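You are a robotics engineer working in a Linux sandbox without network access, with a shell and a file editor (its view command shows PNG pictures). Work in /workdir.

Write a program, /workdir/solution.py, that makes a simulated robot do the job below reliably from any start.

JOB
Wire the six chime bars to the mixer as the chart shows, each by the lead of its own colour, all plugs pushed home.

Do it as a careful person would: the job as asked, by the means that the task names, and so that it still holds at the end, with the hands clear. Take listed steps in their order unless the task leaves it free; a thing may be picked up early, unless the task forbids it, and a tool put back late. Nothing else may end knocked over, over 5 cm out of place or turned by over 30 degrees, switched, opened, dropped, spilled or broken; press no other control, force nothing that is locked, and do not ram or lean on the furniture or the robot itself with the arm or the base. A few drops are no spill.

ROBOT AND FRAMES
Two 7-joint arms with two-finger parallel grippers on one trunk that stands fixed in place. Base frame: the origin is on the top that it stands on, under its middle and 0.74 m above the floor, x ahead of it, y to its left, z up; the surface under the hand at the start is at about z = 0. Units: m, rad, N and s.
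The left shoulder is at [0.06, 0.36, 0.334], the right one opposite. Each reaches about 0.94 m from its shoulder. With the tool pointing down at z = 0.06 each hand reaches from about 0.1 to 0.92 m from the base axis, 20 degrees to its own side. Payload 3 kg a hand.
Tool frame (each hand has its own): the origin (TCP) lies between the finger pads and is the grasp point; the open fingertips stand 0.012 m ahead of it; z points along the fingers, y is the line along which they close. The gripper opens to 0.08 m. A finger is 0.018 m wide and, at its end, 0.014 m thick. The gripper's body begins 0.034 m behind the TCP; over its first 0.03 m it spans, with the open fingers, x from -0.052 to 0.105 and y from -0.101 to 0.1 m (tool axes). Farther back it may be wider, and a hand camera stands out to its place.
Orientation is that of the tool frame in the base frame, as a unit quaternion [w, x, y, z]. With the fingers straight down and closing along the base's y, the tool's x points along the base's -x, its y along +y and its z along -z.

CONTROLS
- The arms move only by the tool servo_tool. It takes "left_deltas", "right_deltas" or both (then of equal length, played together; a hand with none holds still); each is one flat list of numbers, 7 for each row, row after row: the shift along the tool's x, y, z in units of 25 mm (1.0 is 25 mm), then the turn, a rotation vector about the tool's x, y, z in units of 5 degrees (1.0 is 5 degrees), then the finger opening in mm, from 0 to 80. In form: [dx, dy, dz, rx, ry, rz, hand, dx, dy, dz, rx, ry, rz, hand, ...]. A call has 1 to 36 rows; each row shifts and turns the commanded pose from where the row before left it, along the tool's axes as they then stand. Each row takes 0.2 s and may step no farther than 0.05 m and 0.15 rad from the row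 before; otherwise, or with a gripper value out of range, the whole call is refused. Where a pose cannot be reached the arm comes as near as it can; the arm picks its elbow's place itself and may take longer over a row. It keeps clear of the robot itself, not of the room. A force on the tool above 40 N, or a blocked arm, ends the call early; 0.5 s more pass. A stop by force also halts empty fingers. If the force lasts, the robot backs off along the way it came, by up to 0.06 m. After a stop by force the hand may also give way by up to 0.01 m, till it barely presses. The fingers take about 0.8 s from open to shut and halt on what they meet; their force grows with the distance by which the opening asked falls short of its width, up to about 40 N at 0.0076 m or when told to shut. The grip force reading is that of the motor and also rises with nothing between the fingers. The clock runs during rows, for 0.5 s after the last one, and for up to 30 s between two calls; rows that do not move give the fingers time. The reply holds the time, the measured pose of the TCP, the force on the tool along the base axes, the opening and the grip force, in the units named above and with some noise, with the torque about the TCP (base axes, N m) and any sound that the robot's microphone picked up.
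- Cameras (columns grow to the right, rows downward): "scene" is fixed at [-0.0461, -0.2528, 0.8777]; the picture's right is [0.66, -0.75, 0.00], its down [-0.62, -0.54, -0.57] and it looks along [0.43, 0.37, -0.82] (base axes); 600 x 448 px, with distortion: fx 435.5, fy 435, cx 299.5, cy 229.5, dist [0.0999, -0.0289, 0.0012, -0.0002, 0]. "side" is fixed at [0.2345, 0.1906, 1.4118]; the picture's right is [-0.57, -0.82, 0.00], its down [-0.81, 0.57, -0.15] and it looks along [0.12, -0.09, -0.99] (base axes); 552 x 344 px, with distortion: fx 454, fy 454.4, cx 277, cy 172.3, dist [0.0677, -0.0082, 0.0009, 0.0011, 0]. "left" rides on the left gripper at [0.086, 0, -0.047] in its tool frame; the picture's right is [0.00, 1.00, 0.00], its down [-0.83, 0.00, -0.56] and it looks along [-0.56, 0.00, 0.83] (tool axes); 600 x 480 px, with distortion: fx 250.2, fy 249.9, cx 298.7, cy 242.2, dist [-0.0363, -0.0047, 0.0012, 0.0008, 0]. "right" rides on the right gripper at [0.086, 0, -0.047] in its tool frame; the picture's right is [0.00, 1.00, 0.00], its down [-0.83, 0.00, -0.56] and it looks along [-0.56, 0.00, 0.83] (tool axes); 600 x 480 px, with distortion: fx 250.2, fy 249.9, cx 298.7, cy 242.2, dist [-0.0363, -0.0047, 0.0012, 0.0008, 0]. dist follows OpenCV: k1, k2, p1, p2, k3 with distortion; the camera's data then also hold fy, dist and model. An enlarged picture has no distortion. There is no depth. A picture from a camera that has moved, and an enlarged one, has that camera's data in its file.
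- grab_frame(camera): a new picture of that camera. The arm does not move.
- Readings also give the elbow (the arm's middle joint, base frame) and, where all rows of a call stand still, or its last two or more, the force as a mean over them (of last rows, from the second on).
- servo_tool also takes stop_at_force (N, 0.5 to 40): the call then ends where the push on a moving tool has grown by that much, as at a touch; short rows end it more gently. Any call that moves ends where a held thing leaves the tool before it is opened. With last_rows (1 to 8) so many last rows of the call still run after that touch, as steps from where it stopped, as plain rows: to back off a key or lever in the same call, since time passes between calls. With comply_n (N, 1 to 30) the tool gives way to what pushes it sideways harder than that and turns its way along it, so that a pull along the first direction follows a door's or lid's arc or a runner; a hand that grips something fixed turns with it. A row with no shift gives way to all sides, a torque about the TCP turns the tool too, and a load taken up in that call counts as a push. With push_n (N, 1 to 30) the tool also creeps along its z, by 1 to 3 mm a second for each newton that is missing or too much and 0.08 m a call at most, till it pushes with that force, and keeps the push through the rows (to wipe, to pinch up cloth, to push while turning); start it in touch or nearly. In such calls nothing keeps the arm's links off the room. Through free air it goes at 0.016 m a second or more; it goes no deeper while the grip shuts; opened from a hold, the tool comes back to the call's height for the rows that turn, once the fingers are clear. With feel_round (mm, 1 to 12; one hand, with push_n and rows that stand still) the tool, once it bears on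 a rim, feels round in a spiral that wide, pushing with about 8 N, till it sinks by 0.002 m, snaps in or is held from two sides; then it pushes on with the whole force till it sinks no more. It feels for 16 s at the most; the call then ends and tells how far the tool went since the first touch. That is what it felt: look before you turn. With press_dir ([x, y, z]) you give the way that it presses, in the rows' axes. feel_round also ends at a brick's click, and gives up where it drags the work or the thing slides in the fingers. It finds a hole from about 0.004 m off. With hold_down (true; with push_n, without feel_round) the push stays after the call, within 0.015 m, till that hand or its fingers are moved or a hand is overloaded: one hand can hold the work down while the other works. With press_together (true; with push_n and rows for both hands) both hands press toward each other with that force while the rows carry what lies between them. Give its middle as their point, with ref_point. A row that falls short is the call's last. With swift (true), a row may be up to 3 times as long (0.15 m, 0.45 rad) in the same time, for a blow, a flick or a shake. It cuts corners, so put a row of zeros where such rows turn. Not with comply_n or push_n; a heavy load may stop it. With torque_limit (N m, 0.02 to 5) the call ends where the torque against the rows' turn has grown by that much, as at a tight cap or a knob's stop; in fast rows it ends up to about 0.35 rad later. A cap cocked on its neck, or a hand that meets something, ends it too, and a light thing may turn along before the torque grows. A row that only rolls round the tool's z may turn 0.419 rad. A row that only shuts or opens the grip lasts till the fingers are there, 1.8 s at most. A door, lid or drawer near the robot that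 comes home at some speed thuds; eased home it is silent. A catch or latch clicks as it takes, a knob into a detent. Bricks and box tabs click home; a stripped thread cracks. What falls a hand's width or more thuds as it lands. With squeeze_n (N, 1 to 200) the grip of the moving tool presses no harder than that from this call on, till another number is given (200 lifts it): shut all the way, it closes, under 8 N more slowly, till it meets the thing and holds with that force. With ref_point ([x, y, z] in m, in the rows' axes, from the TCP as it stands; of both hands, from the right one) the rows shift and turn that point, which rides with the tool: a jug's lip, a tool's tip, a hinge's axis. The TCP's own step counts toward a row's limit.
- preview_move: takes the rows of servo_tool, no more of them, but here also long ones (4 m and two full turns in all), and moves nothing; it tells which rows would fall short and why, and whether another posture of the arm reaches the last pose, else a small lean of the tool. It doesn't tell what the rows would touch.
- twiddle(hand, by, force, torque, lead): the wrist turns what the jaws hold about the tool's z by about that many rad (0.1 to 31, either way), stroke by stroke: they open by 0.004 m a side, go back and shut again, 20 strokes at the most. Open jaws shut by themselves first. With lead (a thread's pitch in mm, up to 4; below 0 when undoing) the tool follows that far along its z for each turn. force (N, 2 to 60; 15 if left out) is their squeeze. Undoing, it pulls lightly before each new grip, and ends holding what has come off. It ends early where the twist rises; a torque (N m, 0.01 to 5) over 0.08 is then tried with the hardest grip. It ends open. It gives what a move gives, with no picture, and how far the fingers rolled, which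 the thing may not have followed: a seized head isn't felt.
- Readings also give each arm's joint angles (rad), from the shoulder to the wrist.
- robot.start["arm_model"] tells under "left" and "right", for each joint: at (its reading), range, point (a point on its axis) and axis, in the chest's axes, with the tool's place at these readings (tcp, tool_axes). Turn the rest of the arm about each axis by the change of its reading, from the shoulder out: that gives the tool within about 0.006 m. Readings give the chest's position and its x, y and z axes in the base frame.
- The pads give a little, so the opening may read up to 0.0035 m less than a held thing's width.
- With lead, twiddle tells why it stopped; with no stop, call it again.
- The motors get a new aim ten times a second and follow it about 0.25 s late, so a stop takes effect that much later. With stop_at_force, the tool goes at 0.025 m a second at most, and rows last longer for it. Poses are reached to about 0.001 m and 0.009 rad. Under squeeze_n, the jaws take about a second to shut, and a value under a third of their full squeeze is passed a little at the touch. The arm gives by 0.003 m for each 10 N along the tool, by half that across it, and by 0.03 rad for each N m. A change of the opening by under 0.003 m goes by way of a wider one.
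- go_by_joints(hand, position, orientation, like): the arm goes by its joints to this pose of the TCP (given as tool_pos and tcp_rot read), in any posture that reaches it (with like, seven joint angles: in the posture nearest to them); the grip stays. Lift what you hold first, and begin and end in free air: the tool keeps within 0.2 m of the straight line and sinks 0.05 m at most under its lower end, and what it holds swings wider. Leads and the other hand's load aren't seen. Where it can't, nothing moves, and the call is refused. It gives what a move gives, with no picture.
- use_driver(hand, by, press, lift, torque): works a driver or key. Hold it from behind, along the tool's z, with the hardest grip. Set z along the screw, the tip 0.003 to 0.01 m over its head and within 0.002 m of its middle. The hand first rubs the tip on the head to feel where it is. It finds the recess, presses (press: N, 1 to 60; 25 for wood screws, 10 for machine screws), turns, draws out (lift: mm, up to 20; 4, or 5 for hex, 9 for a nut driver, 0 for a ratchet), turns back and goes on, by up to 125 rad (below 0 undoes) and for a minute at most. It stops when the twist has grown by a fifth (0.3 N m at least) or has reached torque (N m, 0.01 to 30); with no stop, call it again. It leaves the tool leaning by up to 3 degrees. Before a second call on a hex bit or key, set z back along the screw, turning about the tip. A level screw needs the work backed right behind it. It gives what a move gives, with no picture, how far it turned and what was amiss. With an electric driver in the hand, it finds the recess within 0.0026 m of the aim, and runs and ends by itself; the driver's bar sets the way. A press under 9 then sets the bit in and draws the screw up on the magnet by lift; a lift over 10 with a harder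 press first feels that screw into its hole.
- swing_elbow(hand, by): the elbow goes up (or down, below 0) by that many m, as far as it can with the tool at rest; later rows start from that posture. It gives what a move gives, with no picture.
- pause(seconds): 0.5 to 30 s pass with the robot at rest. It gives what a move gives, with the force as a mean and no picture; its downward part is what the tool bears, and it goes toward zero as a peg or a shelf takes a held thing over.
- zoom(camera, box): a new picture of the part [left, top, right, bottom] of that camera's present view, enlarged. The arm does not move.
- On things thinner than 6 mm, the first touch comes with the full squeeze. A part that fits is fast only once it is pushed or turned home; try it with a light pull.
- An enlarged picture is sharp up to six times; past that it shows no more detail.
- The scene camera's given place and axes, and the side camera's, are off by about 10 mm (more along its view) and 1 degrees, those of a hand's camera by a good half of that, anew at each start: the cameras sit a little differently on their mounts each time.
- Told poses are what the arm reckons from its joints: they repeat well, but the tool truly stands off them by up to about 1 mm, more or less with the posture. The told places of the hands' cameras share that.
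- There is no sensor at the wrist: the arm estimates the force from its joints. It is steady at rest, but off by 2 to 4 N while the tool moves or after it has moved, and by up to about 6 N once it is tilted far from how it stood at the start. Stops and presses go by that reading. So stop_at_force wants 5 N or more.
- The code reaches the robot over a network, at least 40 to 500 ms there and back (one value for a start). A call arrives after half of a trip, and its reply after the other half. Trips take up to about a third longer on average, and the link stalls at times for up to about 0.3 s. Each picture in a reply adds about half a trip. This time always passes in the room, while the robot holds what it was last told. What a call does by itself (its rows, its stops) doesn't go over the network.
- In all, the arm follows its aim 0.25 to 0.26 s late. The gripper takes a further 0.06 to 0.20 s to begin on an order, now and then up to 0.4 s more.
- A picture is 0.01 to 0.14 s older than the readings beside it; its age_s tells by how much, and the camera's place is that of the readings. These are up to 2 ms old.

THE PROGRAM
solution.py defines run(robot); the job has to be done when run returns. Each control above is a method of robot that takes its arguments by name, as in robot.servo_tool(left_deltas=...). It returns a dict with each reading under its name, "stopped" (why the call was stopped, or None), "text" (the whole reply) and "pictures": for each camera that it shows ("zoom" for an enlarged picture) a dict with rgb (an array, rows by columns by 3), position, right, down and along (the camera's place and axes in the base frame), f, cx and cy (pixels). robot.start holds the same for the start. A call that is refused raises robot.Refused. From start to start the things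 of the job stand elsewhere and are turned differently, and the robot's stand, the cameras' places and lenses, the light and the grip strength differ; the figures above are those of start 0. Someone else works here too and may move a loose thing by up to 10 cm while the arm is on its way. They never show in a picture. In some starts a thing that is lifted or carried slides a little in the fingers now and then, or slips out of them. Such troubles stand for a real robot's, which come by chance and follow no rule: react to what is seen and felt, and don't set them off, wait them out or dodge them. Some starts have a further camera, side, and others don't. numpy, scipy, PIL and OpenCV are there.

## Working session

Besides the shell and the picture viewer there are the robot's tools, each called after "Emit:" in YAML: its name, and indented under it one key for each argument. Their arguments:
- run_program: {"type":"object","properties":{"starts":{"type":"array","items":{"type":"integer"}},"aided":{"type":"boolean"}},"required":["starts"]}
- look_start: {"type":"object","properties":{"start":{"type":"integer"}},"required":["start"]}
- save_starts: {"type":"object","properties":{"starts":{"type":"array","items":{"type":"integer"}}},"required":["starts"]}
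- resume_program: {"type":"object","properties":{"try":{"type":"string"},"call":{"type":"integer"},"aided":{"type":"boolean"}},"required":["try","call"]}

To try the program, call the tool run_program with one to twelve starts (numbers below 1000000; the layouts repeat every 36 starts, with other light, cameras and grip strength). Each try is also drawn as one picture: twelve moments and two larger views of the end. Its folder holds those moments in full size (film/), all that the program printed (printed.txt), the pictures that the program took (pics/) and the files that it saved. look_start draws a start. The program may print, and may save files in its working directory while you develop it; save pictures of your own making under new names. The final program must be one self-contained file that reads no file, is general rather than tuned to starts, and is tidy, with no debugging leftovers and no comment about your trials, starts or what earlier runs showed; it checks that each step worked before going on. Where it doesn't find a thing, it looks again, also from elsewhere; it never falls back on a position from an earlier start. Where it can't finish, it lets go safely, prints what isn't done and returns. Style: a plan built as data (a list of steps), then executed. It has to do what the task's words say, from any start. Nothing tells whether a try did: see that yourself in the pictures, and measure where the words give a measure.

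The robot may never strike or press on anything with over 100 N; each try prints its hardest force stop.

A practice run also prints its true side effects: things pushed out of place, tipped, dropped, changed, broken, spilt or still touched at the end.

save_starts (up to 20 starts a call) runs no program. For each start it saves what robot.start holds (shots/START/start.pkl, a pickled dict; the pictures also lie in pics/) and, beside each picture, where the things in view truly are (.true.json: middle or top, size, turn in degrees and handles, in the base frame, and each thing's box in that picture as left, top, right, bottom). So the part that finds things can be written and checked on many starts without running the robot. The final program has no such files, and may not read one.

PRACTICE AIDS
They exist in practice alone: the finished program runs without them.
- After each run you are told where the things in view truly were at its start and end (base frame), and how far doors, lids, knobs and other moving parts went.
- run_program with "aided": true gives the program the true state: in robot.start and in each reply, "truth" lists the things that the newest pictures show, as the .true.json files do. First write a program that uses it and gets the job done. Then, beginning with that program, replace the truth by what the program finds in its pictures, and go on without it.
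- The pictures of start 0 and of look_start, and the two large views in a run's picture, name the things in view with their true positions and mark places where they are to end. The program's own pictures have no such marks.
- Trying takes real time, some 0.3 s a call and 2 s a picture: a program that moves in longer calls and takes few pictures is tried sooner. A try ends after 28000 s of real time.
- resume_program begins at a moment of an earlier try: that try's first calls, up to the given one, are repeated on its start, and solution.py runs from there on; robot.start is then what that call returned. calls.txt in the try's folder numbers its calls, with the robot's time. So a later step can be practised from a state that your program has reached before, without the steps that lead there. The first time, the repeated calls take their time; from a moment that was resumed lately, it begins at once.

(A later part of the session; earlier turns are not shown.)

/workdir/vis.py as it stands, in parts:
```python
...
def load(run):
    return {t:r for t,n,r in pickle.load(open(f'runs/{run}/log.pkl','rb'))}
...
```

View /workdir/view/a.png

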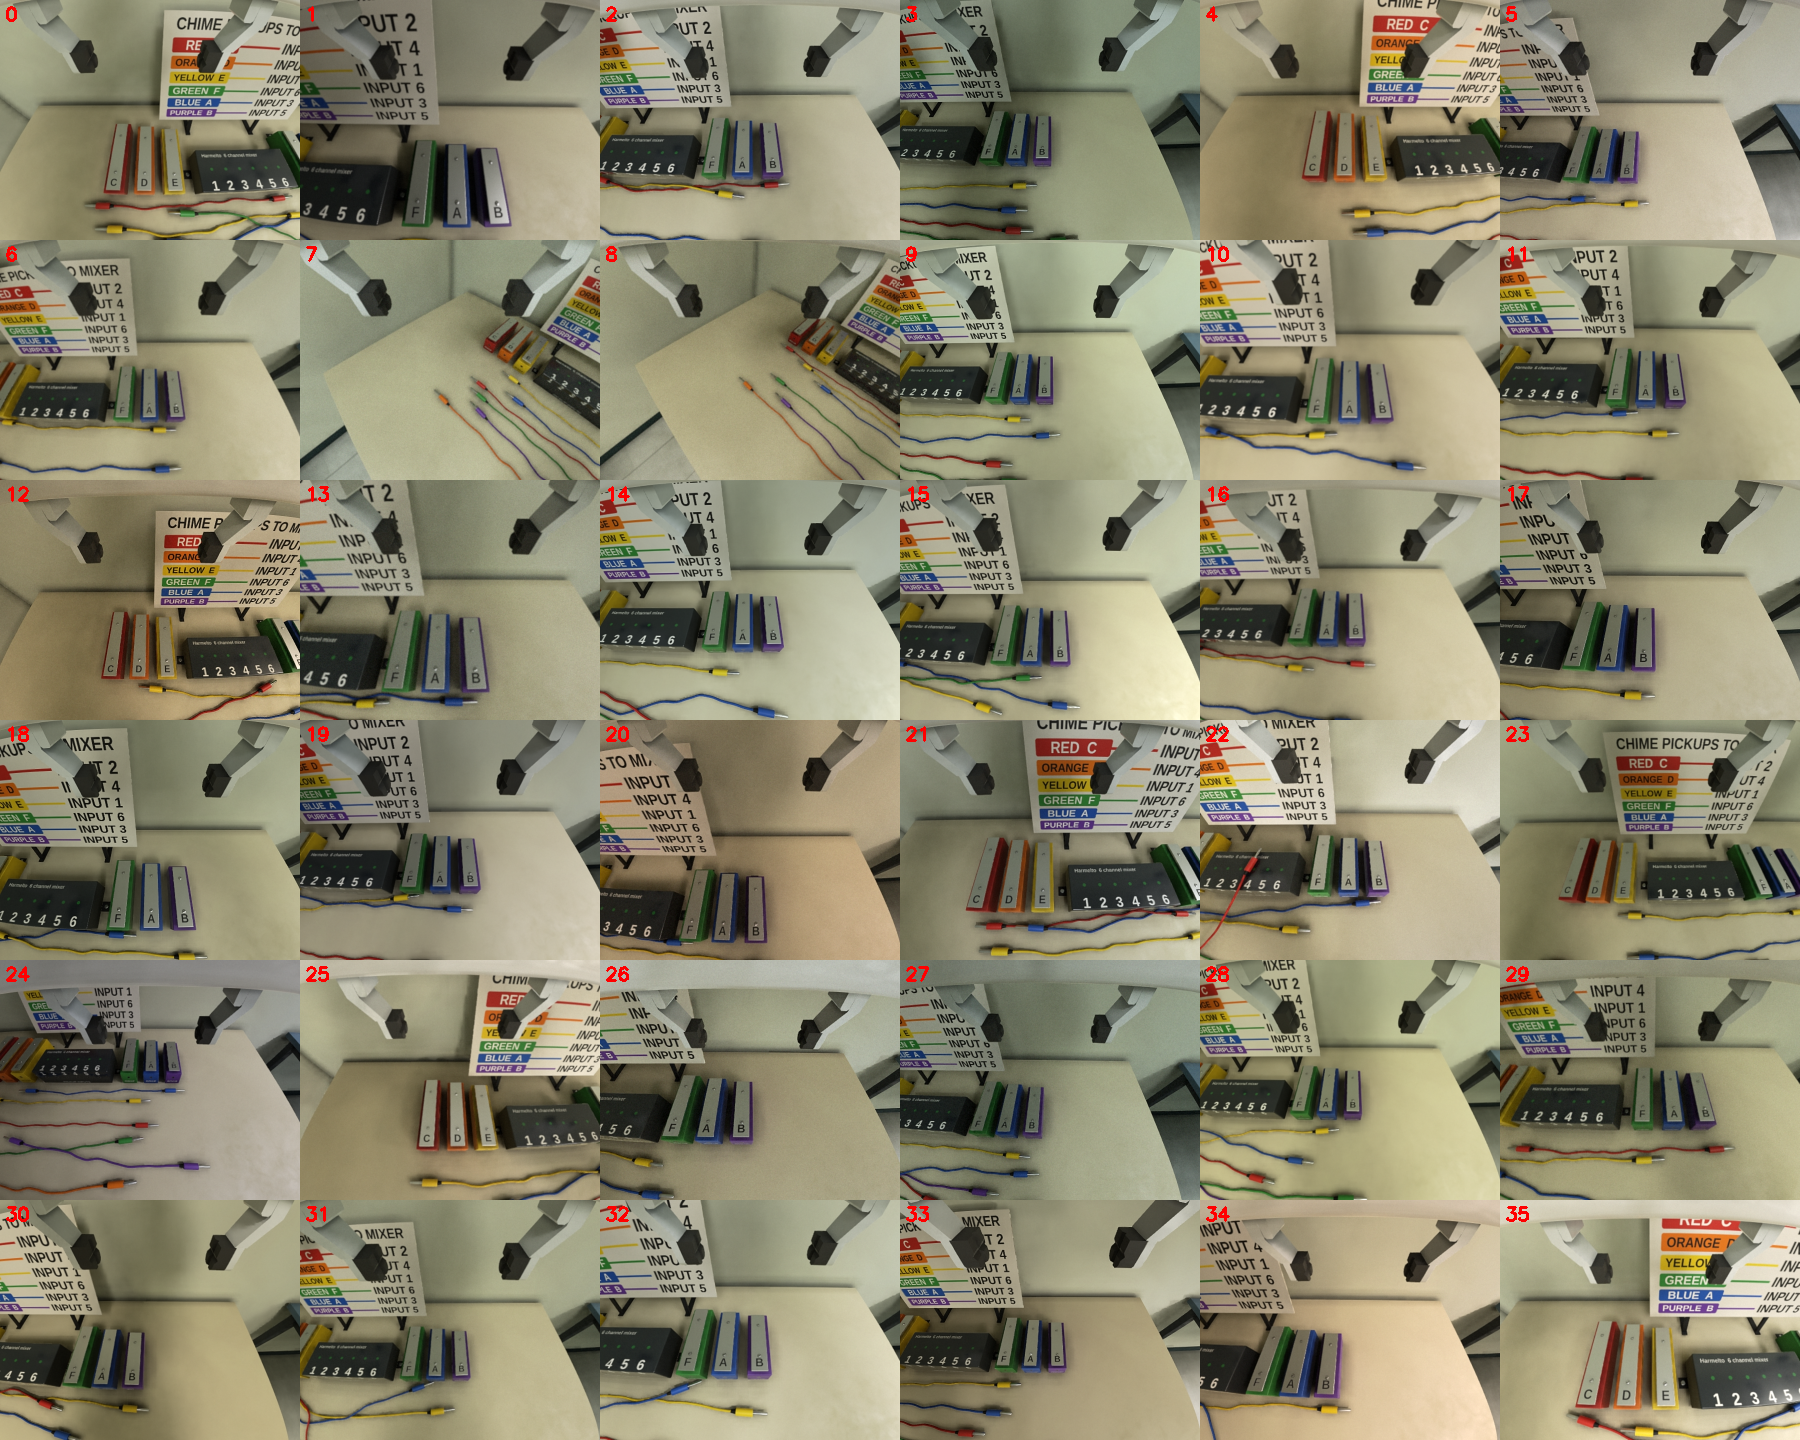

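```bash
cd /workdir; df -h . | tail -1; mkdir -p src; cat > src/a_head.py <<'E'
"""Wire six chime bars to the mixer as the chart shows, each by the lead of its own colour.

The hand cameras find the row of bars, calibrate themselves on the mixer and read the chart.
Leads that lie too near the row for the hand are raked out; then each plug is picked up,
measured in the fingers, pushed into its socket and checked.
"""
from dataclasses import dataclass

import cv2
import numpy as np
from scipy import ndimage
from scipy.optimize import least_squares, linear_sum_assignment
from scipy.spatial.transform import Rotation

HANDS = ("left", "right")
COLOURS = ("red", "orange", "yellow", "green", "blue", "purple")
HUES = np.array([0.0, 27.0, 51.0, 125.0, 220.0, 272.0])
UP = np.array([0.0, 0.0, 1.0])

# The row, in its own frame: u into the sockets, v to the left, z up from the table.
SOCKET_Z, SOCKET_RING = 0.035, 0.0042
INPUT_V = (2.5 - np.arange(6)) * 0.035
BAR_V = np.array([0.32, 0.25, 0.18, -0.18, -0.25, -0.32])
BAR_HALF, MIXER_HALF, ROW_HALF = 0.023, 0.1175, 0.343
ROW_TOP, ROW_DEPTH = 0.064, 0.18
LAMP_U, LAMP_RADIUS = 0.0508, 0.0037

# A lead.
BARREL_LENGTH, BARREL_RADIUS = 0.035, 0.007
PIN_LENGTH, RELIEF_LENGTH = 0.030, 0.009
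CABLE_LENGTH, CABLE_RADIUS = 0.41, 0.0023

# The hand, in its tool frame.
CAMERA_AT = np.array([0.086, 0.0, -0.0465])
CAMERA_AXES = np.array([[0.0, 1.0, 0.0], [-0.827, 0.0, -0.562], [-0.562, 0.0, 0.827]])
FINGERTIP, FINGER_HALF_WIDTH, FINGER_THICK = 0.012, 0.009, 0.014


class Setback(Exception):
    """A step did not work out."""


# ---------------------------------------------------------------- geometry

def unit(v):
    return np.asarray(v, float) / np.linalg.norm(v)


def wrap(angle):
    return (angle + np.pi) % (2 * np.pi) - np.pi


def heading(yaw):
    return np.array([np.cos(yaw), np.sin(yaw), 0.0])


def turn(vector):
    return Rotation.from_rotvec(vector).as_matrix()


def attitude(yaw, pitch=0.0):
    """Tool axes with the fingers down, the camera looking along yaw, the fingertips swung ahead by pitch."""
    return turn([0, 0, yaw]) @ turn([0, -pitch, 0]) @ np.diag([-1.0, 1.0, -1.0])


def plane_points(origin, right, down, columns, rows, step):
    a = np.arange(columns[0], columns[1] + step / 2, step)
    b = np.arange(rows[0], rows[1] + step / 2, step)
    return np.asarray(origin) + a[None, :, None] * np.asarray(right) + b[:, None, None] * np.asarray(down)


@dataclass
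class Row:
    """Where the row stands: the middle of the mixer's front, and the way the sockets lead."""
    x: float
    y: float
    yaw: float

    @property
    def axes(self):
        return turn([0, 0, self.yaw])

    def to_base(self, u, v, z):
        return np.stack(np.broadcast_arrays(u, v, z), -1) @ self.axes.T + [self.x, self.y, 0]

    def to_row(self, points):
        return (np.asarray(points) - [self.x, self.y, 0]) @ self.axes

E
cat > src/b_view.py <<'E'

# ---------------------------------------------------------------- pictures

class View:
    """A picture with its camera; mount is the camera's offset (shift, turn) from its told place."""

    def __init__(self, picture, hand, mount):
        self.rgb, self.hand = picture["rgb"], hand
        self.told_at = np.array(picture["position"], float)
        left, _, right = np.linalg.svd(np.array([picture[k] for k in ("right", "down", "along")], float))
        self.told_axes = left @ right
        self.focal = np.array([picture["f"], picture.get("fy", picture["f"])], float)
        self.centre = np.array([picture["cx"], picture["cy"]], float)
        self.dist = np.array(picture.get("dist", np.zeros(5)), float)
        self.remount(mount)

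    def remount(self, mount):
        self.at = self.told_at + mount[:3] @ self.told_axes
        self.axes = turn(mount[3:]).T @ self.told_axes

    def project(self, points):
        local = (np.asarray(points) - self.at) @ self.axes.T
        depth = np.maximum(local[..., 2], 1e-3)
        x, y = local[..., 0] / depth, local[..., 1] / depth
        k1, k2, p1, p2, k3 = self.dist
        r = np.minimum(x * x + y * y, 4.0)
        gain = 1 + r * (k1 + r * (k2 + r * k3))
        bent = [x * gain + 2 * p1 * x * y + p2 * (r + 2 * x * x), y * gain + p1 * (r + 2 * y * y) + 2 * p2 * x * y]
        return np.stack(bent, -1) * self.focal + self.centre

    def rays(self, pixels):
        flat = (np.asarray(pixels, float).reshape(-1, 1, 2) - self.centre) / self.focal
        flat = cv2.undistortPoints(flat, np.eye(3), self.dist).reshape(-1, 2)
        return np.c_[flat, np.ones(len(flat))] @ self.axes

    def on_plane(self, pixels, point, normal):
        rays = self.rays(pixels)
        return self.at + rays * (np.dot(point - self.at, normal) / (rays @ normal))[:, None]

    def shows(self, points, margin=2):
        pixels = self.project(points)
        return np.all((pixels >= margin) & (pixels < np.array(self.rgb.shape[1::-1]) - 1 - margin), axis=-1)

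    def sample(self, points, image=None, how=cv2.INTER_LINEAR):
        """The picture (or a map of its size) at a grid of points of the room."""
        pixels = np.clip(self.project(points), -9, 9999).astype(np.float32)
        return cv2.remap(self.rgb if image is None else image, pixels[..., 0], pixels[..., 1], how)


def white_gain(pixels):
    """Channel gains that give the plain table in these pixels a standard pale tint."""
    pixels = pixels.reshape(-1, 3).astype(np.float32)
    top = pixels.max(1)
    plain = pixels[(pixels.min(1) > 0.55 * top) & (top > 0.6 * np.median(top)) & (top < 250)]
    table = np.median(plain if len(plain) > 100 else pixels, axis=0) + 1
    return (np.array([0.72, 0.70, 0.61]) / table).astype(np.float32)


def paint_labels(rgb, gain):
    """For each pixel the index of the lead colour that it shows, or -1."""
    hsv = cv2.cvtColor(cv2.GaussianBlur(rgb.astype(np.float32) * gain, (0, 0), 0.6), cv2.COLOR_RGB2HSV)
    hue, saturation, value = hsv[..., 0], hsv[..., 1], hsv[..., 2]
    off = np.abs((hue[..., None] - HUES.astype(np.float32) + 180) % 360 - 180)
    label = off.argmin(-1)
    least = np.array([0.50, 0.55, 0.52, 0.35, 0.45, 0.40])[label]
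    vivid = (saturation > least) & (saturation * value > 0.11) & (off.min(-1) < 32)
    return np.where(vivid, label, -1).astype(np.int8)


def best_peak(scores):
    """Sub-pixel (column, row) and height of the highest inner peak of a map."""
    inner = scores[1:-1, 1:-1]
    j, i = np.add(np.unravel_index(inner.argmax(), inner.shape), 1)

    def vertex(a, b, c):
        return float(np.clip(0.5 * (a - c) / min(a - 2 * b + c, -1e-9), -1, 1))

    return np.array([i + vertex(*scores[j, i - 1:i + 2]), j + vertex(*scores[j - 1:j + 2, i])]), scores[j, i]


def mark_scores(view, points, step, kind):
    """How well a round mark fits at each point of a grid: a mixer lamp, or a socket's bright ring."""
    image = view.sample(points).astype(np.float32)
    n = int(round(0.006 / step))
    radius = np.hypot(*np.mgrid[-n:n + 1, -n:n + 1]) * step
    if kind == "lamp":
        signal = image[..., 1] - (image[..., 0] + image[..., 2]) / 2
        pattern = 1 / (1 + np.exp((radius - LAMP_RADIUS) / 0.0004))
    elif kind == "ring":
        signal = image.mean(2)
        pattern = np.exp(-((radius - SOCKET_RING) / 0.0006) ** 2)
    else:
        signal = image.max(2) - image.min(2)
        pattern = 1 / (1 + np.exp((SOCKET_RING + 0.0003 - radius) / 0.0004))
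    scores = cv2.matchTemplate(signal, pattern.astype(np.float32), cv2.TM_CCOEFF_NORMED)
    return np.pad(np.nan_to_num(scores), n)


def find_mark(view, near, right, down, kind, reach):
    """The point of a plane, within reach of near, at which the view shows that mark; or None."""
    step, half = 0.00025, reach + 0.0065
    points = plane_points(near, right, down, (-half, half), (-half, half), step)
    (i, j), score = best_peak(mark_scores(view, points, step, kind))
    found = points[0, 0] + step * (i * right + j * down)
    return found if score > 0.55 and view.shows(found, 8) else None

E
cat > src/c_arm.py <<'E'

# ---------------------------------------------------------------- arms

class Chain:
    """Kinematics of one arm."""

    def __init__(self, model, chest_at, chest_axes):
        frame = np.array(chest_axes, float).T
        self.rest = np.array(model["at"], float)
        self.low, self.high = np.array(model["range"], float).T
        self.points = np.array(model["point"]) @ frame.T + chest_at
        self.spins = np.array([unit(a) for a in model["axis"]]) @ frame.T
        self.tcp = frame @ model["tcp"] + chest_at
        self.tool = frame @ np.array(model["tool_axes"], float).T

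    def forward(self, joints):
        """Tool position and axes, and a point and the direction of each joint's axis."""
        steps = Rotation.from_rotvec(self.spins * (joints - self.rest)[:, None]).as_matrix()
        axes, shift, points, spins = np.eye(3), np.zeros(3), [], []
        for point, spin, step in zip(self.points, self.spins, steps):
            points.append(axes @ point + shift)
            spins.append(axes @ spin)
            shift = shift + axes @ (point - step @ point)
            axes = axes @ step
        return axes @ self.tcp + shift, axes @ self.tool, np.array(points), np.array(spins)

    def solve(self, position, axes, margin=0.05):
        """Joint angles with the elbow up that reach a pose clear of their limits; or None."""
        offset = position - self.points[0]
        azimuth = np.arctan2(offset[1], offset[0])
        sign = np.sign(self.spins[0, 2])
        twist = sign * (azimuth - np.arctan2(-axes[1, 0], -axes[0, 0]))
        middle = (self.low[6] + self.high[6]) / 2
        liked = np.array([sign * azimuth, 0.0, 0.0, 2.2, 0.0, 1.0, middle + wrap(twist - middle)])
        low, high = self.low + margin, self.high - margin
        joints = np.clip(liked, low, high)
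        for count in range(60):
            at, now, points, spins = self.forward(joints)
            error = np.r_[position - at, 0.3 * Rotation.from_matrix(axes @ now.T).as_rotvec()]
            if np.abs(error).max() < 3e-4:
                return joints if abs(joints[2]) < 1.3 and abs(joints[4]) < 2.0 else None
            jacobian = np.r_[np.cross(spins, at - points).T, 0.3 * spins.T]
            weight = np.array([1.0, 1.0, 0.3, 1.0, 1.0, 1.0, 1.0])
            for _ in range(2):
                step = weight * (jacobian.T @ np.linalg.solve(jacobian * weight @ jacobian.T + 1e-4 * np.eye(6), error))
                weight = np.where(((joints <= low) & (step < 0)) | ((joints >= high) & (step > 0)), 0.0, weight)
            joints = np.clip(joints + step * min(1.0, 0.4 / (np.abs(step).max() + 1e-12)), low, high)
        return None


class Rig:
    """The robot: its moves and its hand cameras."""

    def __init__(self, robot):
        self.robot, self.reading = robot, robot.start
        start = robot.start
        self.chain = {h: Chain(start["arm_model"][h], np.array(start["chest position"]), start["chest axes"])
                      for h in HANDS}
        self.lens = {h: start["pictures"][h] for h in HANDS}
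        self.aim = {h: self.pose(h) for h in HANDS}
        self.opening = {h: min(80.0, 1000 * start[h + "_grip_width"]) for h in HANDS}
        self.mount = {h: np.zeros(6) for h in HANDS}
        self.gain = {h: white_gain(start["pictures"][h]["rgb"]) for h in HANDS}

    def pose(self, hand):
        w, x, y, z = self.reading[hand + "_tcp_rot"]
        return np.array(self.reading[hand + "_tool_pos"], float), Rotation.from_quat([x, y, z, w]).as_matrix()

    def joints(self, hand):
        return np.array(self.reading[hand + "_joint angles"], float)

    def width(self, hand):
        return self.reading[hand + "_grip_width"]

    def force(self, hand):
        return np.array(self.reading[hand + "_wrist_force"], float)

    def rows(self, hand, way, stride, swing):
        at, axes = self.aim[hand]
        rows = []
        for goal, goal_axes in way:
            spin = Rotation.from_matrix(axes.T @ goal_axes).as_rotvec()
            count = max(1, int(np.ceil(max(np.linalg.norm(goal - at) / stride, np.linalg.norm(spin) / swing))))
            for _ in range(count):
                rows.append([*(axes.T @ (goal - at) / count / 0.025), *(np.degrees(spin / count) / 5), self.opening[hand]])
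                axes = axes @ turn(spin / count)
            at = goal
        return rows

    def play(self, hand, rows, **options):
        for first in range(0, len(rows), 36):
            flat = [float(value) for row in rows[first:first + 36] for value in row]
            try:
                self.reading = self.robot.servo_tool(**{hand + "_deltas": flat}, **options)
            except self.robot.Refused as refusal:
                raise Setback(f"a move of the {hand} hand was refused: {refusal}")
            if self.reading["stopped"]:
                self.aim[hand] = self.pose(hand)
                return False
        return True

    def move(self, hand, *way, stride=0.04, swing=0.13, opening=None, rest=0, **options):
        """Straight lines through the poses of way; tells whether the hand got to the last."""
        if opening is not None:
            self.opening[hand] = opening
        still = [[0] * 6 + [self.opening[hand]]] * rest
        if not self.play(hand, self.rows(hand, way, stride, swing) + still, **options):
            return False
        if way:
            self.aim[hand] = way[-1]
        (at, axes), (goal, goal_axes) = self.pose(hand), self.aim[hand]
        if np.linalg.norm(at - goal) > 0.008 or Rotation.from_matrix(axes.T @ goal_axes).magnitude() > 0.06:
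            self.aim[hand] = at, axes
            return False
        return True

    def grip(self, hand, opening):
        self.move(hand, opening=opening, rest=1)

    def swing_to(self, hand, position, axes):
        """Go to a pose through free air by the joints, in a posture with the elbow up."""
        joints = self.chain[hand].solve(position, axes)
        if joints is None:
            return False
        x, y, z, w = Rotation.from_matrix(axes).as_quat()
        try:
            self.reading = self.robot.go_by_joints(hand=hand, position=position.tolist(),
                                                   orientation=[float(k) for k in (w, x, y, z)], like=joints.tolist())
        except self.robot.Refused:
            return False
        arrived = not self.reading["stopped"] and np.linalg.norm(self.pose(hand)[0] - position) < 0.008
        self.aim[hand] = (position, axes) if arrived else self.pose(hand)
        return arrived

    def settle(self, seconds=0.5):
        self.reading = self.robot.pause(seconds=seconds)

    def look(self, hand):
        return View(self.robot.grab_frame(camera=hand)["pictures"][hand], hand, self.mount[hand])

    def camera(self, hand, pose=None):
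        """What the hand's camera would see from a pose, without taking a picture."""
        at, axes = pose or self.pose(hand)
        right, down, along = CAMERA_AXES @ axes.T
        told = dict(self.lens[hand], position=at + axes @ CAMERA_AT, right=right, down=down, along=along)
        return View(told, hand, self.mount[hand])

    def zoom(self, hand, points, margin=8):
        """An enlarged picture of the part of the hand's view that holds these points."""
        camera = self.camera(hand)
        size = np.array(camera.rgb.shape[1::-1])
        pixels = camera.project(np.reshape(points, (-1, 3)))
        low, high = np.clip(pixels.min(0) - margin, 0, size), np.clip(pixels.max(0) + margin, 0, size)
        half = size / 2 * np.clip(((high - low) / size).max(), 1 / 6, 0.98)
        middle = np.clip((low + high) / 2, half, size - half)
        box = [int(round(k)) for k in (*(middle - half), *(middle + half))]
        return View(self.robot.zoom(camera=hand, box=box)["pictures"]["zoom"], hand, self.mount[hand])


def view_pose(target, distance, yaw, elevation, above=8.0):
    """Tool pose whose camera looks down at target by elevation degrees, and shows it clear of the fingers."""
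    axes = attitude(yaw, np.radians(56 - elevation + above))
    sight = np.cos(np.radians(elevation)) * heading(yaw) - np.sin(np.radians(elevation)) * UP
    return target - distance * sight - axes @ CAMERA_AT, axes

E
cat > src/d_row.py <<'E'

# ---------------------------------------------------------------- the row and the chart

def search_row(view, gain):
    """The row's place from the colours of its bars and its dark mixer, and how well it fits (0 to 1)."""
    labels = paint_labels(view.rgb, gain)
    dark = ((view.rgb * gain).max(2) < 0.42) & (labels < 0)
    maps = np.stack([labels == k for k in range(6)] + [dark, ~dark & (labels < 0)]).astype(np.float32)
    model = [(u, v + side * across, z, k) for k, v in enumerate(BAR_V) for side in (-1, 1)
             for u, across, z in ((0, 0.012, 0.03), (0, 0.012, 0.048), (0.07, 0.02, 0.055))]
    model += [(u, v, ROW_TOP, 6) for u in (0.036, 0.066) for v in (-0.105, -0.07, 0, 0.07, 0.105)]
    model += [(0.004, v, 0, 7) for v in (-0.137, 0.137)] + [(0.115, v, ROW_TOP, 7) for v in (-0.04, 0, 0.04)]
    model = np.array(model)
    height, width = labels.shape
    best, fit = np.array([0.45, 0.0, 0.0]), 0.0
    for reach, step, blur in (((0.22, 0.4, 1.1), (0.015, 0.015, 0.06), 4.0), ((0.03, 0.03, 0.1), (0.003, 0.003, 0.01), 1.2)):
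        soft = ndimage.gaussian_filter(maps, (0, blur, blur))
        xs, ys, yaws = (b + np.arange(-r, r + s / 2, s) for b, r, s in zip(best, reach, step))
        origins = np.stack(np.meshgrid(xs, ys, [0.0]), -1).reshape(-1, 1, 3)
        fit = 0.0
        for yaw in yaws:
            pixels = view.project(origins + model[:, :3] @ turn([0, 0, yaw]).T).round().astype(int)
            i, j = pixels[..., 0].clip(0, width - 1), pixels[..., 1].clip(0, height - 1)
            inside = (i == pixels[..., 0]) & (j == pixels[..., 1])
            score = (soft[model[:, 3].astype(int), j, i] * inside).mean(1)
            if score.max() > fit:
                best, fit = np.r_[origins[score.argmax(), 0, :2], yaw], score.max()
    return Row(*best), fit


def mixer_marks(row):
    return {"lamp": row.to_base(LAMP_U, INPUT_V, ROW_TOP), "ring": row.to_base(0.0, INPUT_V, SOCKET_Z)}


def mixer_corners(row):
    return row.to_base(*np.meshgrid([-0.015, 0.085], [-0.125, 0.125], [0.015, ROW_TOP]))


def sight_marks(view, row):
    """The pixels of the mixer's lamps and socket rings, as (view, kind, index, pixel)."""
    ahead, left = row.axes[:, 0], row.axes[:, 1]
    sightings = []
    for kind, down in (("lamp", ahead), ("ring", UP)):
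        marks = mixer_marks(row)[kind]
        if abs(unit(marks.mean(0) - view.at) @ np.cross(left, down)) < 0.4:
            continue
        step, reach = 0.0005, 0.024
        points = plane_points(marks.mean(0), left, down, (-0.135, 0.135), (-0.04, 0.04), step)
        scores = ndimage.maximum_filter(mark_scores(view, points, step, kind), 7)
        n, best = int(reach / step), (0.0, None)
        for slant in np.arange(-0.08, 0.081, 0.02):
            for scale in (0.94, 0.97, 1.0, 1.03, 1.06):
                offsets = np.c_[INPUT_V * scale, INPUT_V * slant]
                cells = ((offsets + [0.135, 0.04]) / step).round().astype(int)
                total = sum(scores[j - n:j + n + 1, i - n:i + n + 1] for i, j in cells) / 6
                shift, score = best_peak(total)
                if score > best[0]:
                    best = score, offsets + (shift - n) * step
        if best[0] < 0.5:
            continue
        for index, (across, along) in enumerate(best[1]):
            found = find_mark(view, marks.mean(0) + across * left + along * down, left, down, kind, 0.004)
            if found is not None:
                sightings.append((view, kind, index, view.project(found)))
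    return sightings


def fit_cameras(sightings, row, mounts):
    """The row's place and both cameras' mounts that explain the sightings, and the sightings' errors."""
    views = list({id(s[0]): s[0] for s in sightings}.values())

    def errors(x):
        marks = mixer_marks(Row(*x[:3]))
        for view in views:
            view.remount(x[3:9] if view.hand == "left" else x[9:])
        return np.array([view.project(marks[kind][index]) - pixel for view, kind, index, pixel in sightings])

    spread = np.tile([0.007] * 3 + [0.01] * 3, 2)
    start = np.r_[row.x, row.y, row.yaw, mounts["left"], mounts["right"]]
    x = least_squares(lambda x: np.r_[errors(x).ravel(), 0.5 * x[3:] / spread], start, x_scale=0.01, loss="soft_l1").x
    return Row(*x[:3]), {"left": x[3:9], "right": x[9:]}, np.linalg.norm(errors(x), axis=1)


def glyph(ink):
    """A figure cut out of its picture, stretched to a standard size and normalised."""
    rows, columns = np.nonzero(ink > 0.5)
    cut = ink[rows.min():rows.max() + 1, columns.min():columns.max() + 1].astype(np.float32)
    shape = cv2.GaussianBlur(cv2.resize(cut, (24, 32), interpolation=cv2.INTER_AREA), (0, 0), 1.0).ravel()
    return unit(shape - shape.mean() + 1e-9)


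def mixer_figures(view, row):
    """The figures 1 to 6 that are printed over the mixer's inputs."""
    figures = []
    for v in INPUT_V:
        points = plane_points(row.to_base(0, v, 0.0535), -row.axes[:, 1], -UP, (-0.011, 0.011), (-0.0088, 0.011), 0.00025)
        grey = view.sample(points).min(2).astype(np.float32)
        low, high = np.percentile(grey, [30, 95])
        ink = np.clip((grey - low) / max(high - low, 1.0), 0, 1)
        parts, count = ndimage.label(ink > 0.5)
        if not count:
            raise Setback("the mixer's figures can't be seen")
        largest = parts == 1 + np.bincount(parts.ravel())[1:].argmax()
        figures.append(glyph(ink * ndimage.binary_dilation(largest, iterations=2)))
    return np.array(figures)


def chart_points(row, step):
    """A grid on a plane that leans behind the mixer as the chart does."""
    up_the_board = row.axes @ [np.sin(0.35), 0, np.cos(0.35)]
    return plane_points(row.to_base(0.15, 0, 0.08), -row.axes[:, 1], -up_the_board, (-0.26, 0.26), (-0.3, 0.02), step)


def read_chart(view, gain, row, figures):
    """For each colour the mixer input (0 to 5) that its line on the chart leads to."""
    image = view.sample(chart_points(row, 0.0005))
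    labels = paint_labels(image, gain)
    grey = image.max(2).astype(np.float32)
    paper = cv2.morphologyEx(grey, cv2.MORPH_CLOSE, np.ones((31, 31), np.uint8))
    ink = np.clip((paper - grey) / (0.7 * paper + 1), 0, 1) * (labels < 0)
    _, parts, boxes, _ = cv2.connectedComponentsWithStats((ink > 0.5).astype(np.uint8))
    fits = []
    for k, colour in enumerate(COLOURS):
        count, tags, stats, _ = cv2.connectedComponentsWithStats((labels == k).astype(np.uint8))
        if count < 2:
            raise Setback(f"no {colour} line on the chart")
        rows, columns = np.nonzero(tags == 1 + (stats[1:, 2] * (stats[1:, 4] > 2000)).argmax())
        edge, level = columns.max(), np.median(rows[columns > columns.max() - 30])
        last = None
        for part in np.argsort(boxes[:, 0]):
            x, y, w, h, _ = boxes[part]
            if 22 < h < 80 and w < 3 * h and edge - 3 <= x < edge + (120 if last is None else 45) and abs(y + h / 2 - level) < h / 3:
                last, edge, level = part, x + w, y + h / 2
        if last is None:
            raise Setback(f"no text at the chart's {colour} line")
        fits.append(figures @ glyph(ink * ndimage.binary_dilation(parts == last, iterations=2)))
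    fits = np.array(fits)
    inputs = linear_sum_assignment(-fits)[1]
    if fits[np.arange(6), inputs].min() < 0.6 or np.any(fits.argmax(1) != inputs):
        raise Setback("the chart's figures are unclear")
    return dict(zip(COLOURS, inputs.tolist()))

E
cat > src/dev.py <<'E'

# ---- development recorder
import pickle, time, traceback
class Recorder:
    def __init__(s, robot):
        s._r = robot; s.start = robot.start; s.Refused = robot.Refused; s.log = []; s.n = 0
    def __getattr__(s, name):
        f = getattr(s._r, name)
        def call(**k):
            t = time.time()
            try:
                r = f(**k)
            except s._r.Refused as e:
                s.log.append((name, k, 'REFUSED ' + str(e), 0)); print('  # refused', name, e); raise
            s.n += 1
            slim = dict(r); slim['pictures'] = {c: {a: b for a, b in p.items() if a != 'rgb'} for c, p in r.get('pictures', {}).items()}
            s.log.append((name, k, slim, time.time() - t))
            if 'clock' in r:
                extra = [l for l in r['text'].split('\n') if not l.startswith(('clock', 'left_', 'right_', 'chest', 'left joints', 'right joints'))]
                if extra: print('  #', s.n, r['clock'], name, ' | '.join(extra)[:400])
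            return r
        return call
_run = run
def run(robot):
    global REC
    REC = rec = Recorder(robot); t = time.time()
    try:
        _run(rec)
    finally:
        start = dict(robot.start); start['pictures'] = {c: {a: b for a, b in p.items() if a != 'rgb'} for c, p in start['pictures'].items()}
        pickle.dump((start, rec.log), open('log.pkl', 'wb'))
        print('real time %.0f, in calls %.0f' % (time.time() - t, sum(l[3] for l in rec.log)))
E
cat > exp/e4.py <<'E'
def run(robot):
    rig=Rig(robot)
    for h,s in zip(HANDS,(1,-1)):
        p,R=rig.pose(h); rig.move(h,(np.r_[p[:2],max(p[2]+0.03,0.40)],R))
    order=HANDS if rig.pose('left')[0][1]+rig.pose('right')[0][1]<0 else HANDS[::-1]
    for h in order:
        print(h,rig.swing_to(h,np.array([0.36,0.2 if h=='left' else -0.2,0.42]),attitude(0,-0.15)))
    rig.settle()
    res=[]
    for h in HANDS:
        v=rig.look(h); rig.gain[h]=white_gain(v.rgb[:260]); res.append(search_row(v,rig.gain[h])); print(res[-1])
    row=max(res,key=lambda a:a[1])[0]
    S=[]
    for h in HANDS:
        S+=sight_marks(rig.zoom(h,mixer_corners(row),15),res[HANDS.index(h)][0]); print(len(S))
    row,rig.mount,err=fit_cameras(S,row,rig.mount); print(row,err.max())
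    park={h:(np.array([0.25,0.5*s,0.42]) if h=='left' or row.yaw>-0.3 else np.array([0.12,-0.08,0.42])*0+np.array([0.2,-0.36,0.62]),attitude(0)) for h,s in zip(HANDS,(1,-1))}
    park={h:(np.array([0.06,0.36*s,0.42])+0.33*heading(a),attitude(a)) for h,s,a in (('left',1,0.9),('right',-1,-0.9 if row.yaw>-0.3 else -2.2))}
    for h,o,s in (('left','right',1),('right','left',-1)):
        print('park',rig.swing_to(o,*park[o]))
        T=row.to_base(0.02,0,0.045)
        for dist,yaw,el in ((0.27,-0.65*s,50),(0.25,0.55*s,45),(0.23,0,36)):
            ok=rig.swing_to(h,*view_pose(T,dist,row.yaw+yaw,el)); rig.settle()
            v=rig.zoom(h,mixer_corners(row)); new=sight_marks(v,row); S+=new
            row,rig.mount,err=fit_cameras(S,row,rig.mount); print(h,ok,len(new),row,err.max().round(2),err.mean().round(2),rig.mount[h].round(4))
        figs=mixer_figures(v,row)
        ok=rig.swing_to(h,*view_pose(row.to_base(0.2,0,0.2),0.42,row.yaw,30,12)); rig.settle()
        v=rig.zoom(h,chart_points(row,0.02))
        try: print(ok,read_chart(v,rig.gain[h],row,figs))
        except Setback as e: print(ok,e)
        for sv in (s*0.2,):
            T=row.to_base(-0.16,sv,0)
            ok=rig.swing_to(h,*view_pose(T,0.42,row.yaw,88,14)); rig.settle(); print('survey',ok,rig.pose(h)[0],rig.joints(h))
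            rig.look(h)
            for dv in (-0.15,0.15):
                rig.zoom(h,row.to_base(*np.meshgrid([-0.38,0.03],[sv+dv-0.17,sv+dv+0.17],[0])))
        print('park',rig.swing_to(h,*park[h]))
    pickle.dump((row.x,row.y,row.yaw,rig.mount),open('cal.pkl','wb'))
E
cat src/a_head.py src/b_view.py src/c_arm.py src/d_row.py exp/e4.py src/dev.py > solution.py; python3 - <<'E'
import pickle,time,numpy as np
import solution as S
st=pickle.load(open('shots/0/start.pkl','rb'))
class R: start=st
rig=S.Rig(R)
for h in S.HANDS:
    print(rig.chain[h].forward(rig.joints(h))[:2])
    for p,yaw in (([0.297,0,0.014],-1.57),([0.293,0.4425,0.014],1.52),([0.293,0.4425,0.114],1.52),([0.36,0.2,0.42],0),([0.4,0.1,0.04],0),([0.2,-0.2,0.014],-1.57)):
        t=time.time(); q=rig.chain[h].solve(np.array(p),S.attitude(yaw)); print(h,p,yaw,None if q is None else q.round(2),round(time.time()-t,3))
t=time.time()
print(S.search_row(S.View(st['pictures']['scene'],'left',np.zeros(6)),S.white_gain(st['pictures']['scene']['rgb'])),time.time()-t)
E
```

```text
/dev/vda        252G  1.7G   80G   3% /
(array([0.53094884, 0.33781996, 0.33419138]), array([[-9.99999990e-01, -8.31293928e-05, -4.27124854e-04],
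       [-8.34254994e-05,  9.99999894e-01,  5.05888247e-04],
       [ 4.27102696e-04,  5.05963761e-04, -9.99999881e-01]]))
left [0.297, 0, 0.014] -1.57 [ 0.99  0.42  0.    2.57 -0.    0.15 -0.58] 0.002
left [0.293, 0.4425, 0.014] 1.52 [-0.83  0.4   0.71  2.99  1.03 -0.3   0.35] 0.002
left [0.293, 0.4425, 0.114] 1.52 None 0.01
left [0.36, 0.2, 0.42] 0 [ 0.49 -0.7   0.    2.49  0.    1.35  0.49] 0.001
left [0.4, 0.1, 0.04] 0 [ 0.65  0.33  0.    2.6  -0.    0.21  0.65] 0.001
left [0.2, -0.2, 0.014] -1.57 [ 1.33  0.64 -0.    2.07  0.    0.42 -0.24] 0.001
(array([ 0.62757093, -0.15152708,  0.26428978]), array([[-1.00000041e+00, -7.48628041e-05,  4.64322637e-04],
       [-7.52131080e-05,  9.99999733e-01, -7.54588811e-04],
       [-4.64266022e-04, -7.54423289e-04, -1.00000011e+00]]))
right [0.297, 0, 0.014] -1.57 [ 0.85  0.43  0.09  2.57 -0.24  0.16 -3.55] 0.001
right [0.293, 0.4425, 0.014] 1.52 None 0.01
right [0.293, 0.4425, 0.114] 1.52 None 0.01
right [0.36, 0.2, 0.42] 0 [ 1.08  0.24 -0.    1.53 -0.    1.37  1.08] 0.001
right [0.4, 0.1, 0.04] 0 [ 0.93  0.57 -0.    2.11 -0.    0.46  0.93] 0.001
right [0.2, -0.2, 0.014] -1.57 None 0.011
(Row(x=np.float64(0.4459999999999998), y=np.float64(0.10400000000000041), yaw=np.float64(0.030000000000000776)), np.float32(0.8634611)) 0.37265753746032715
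```

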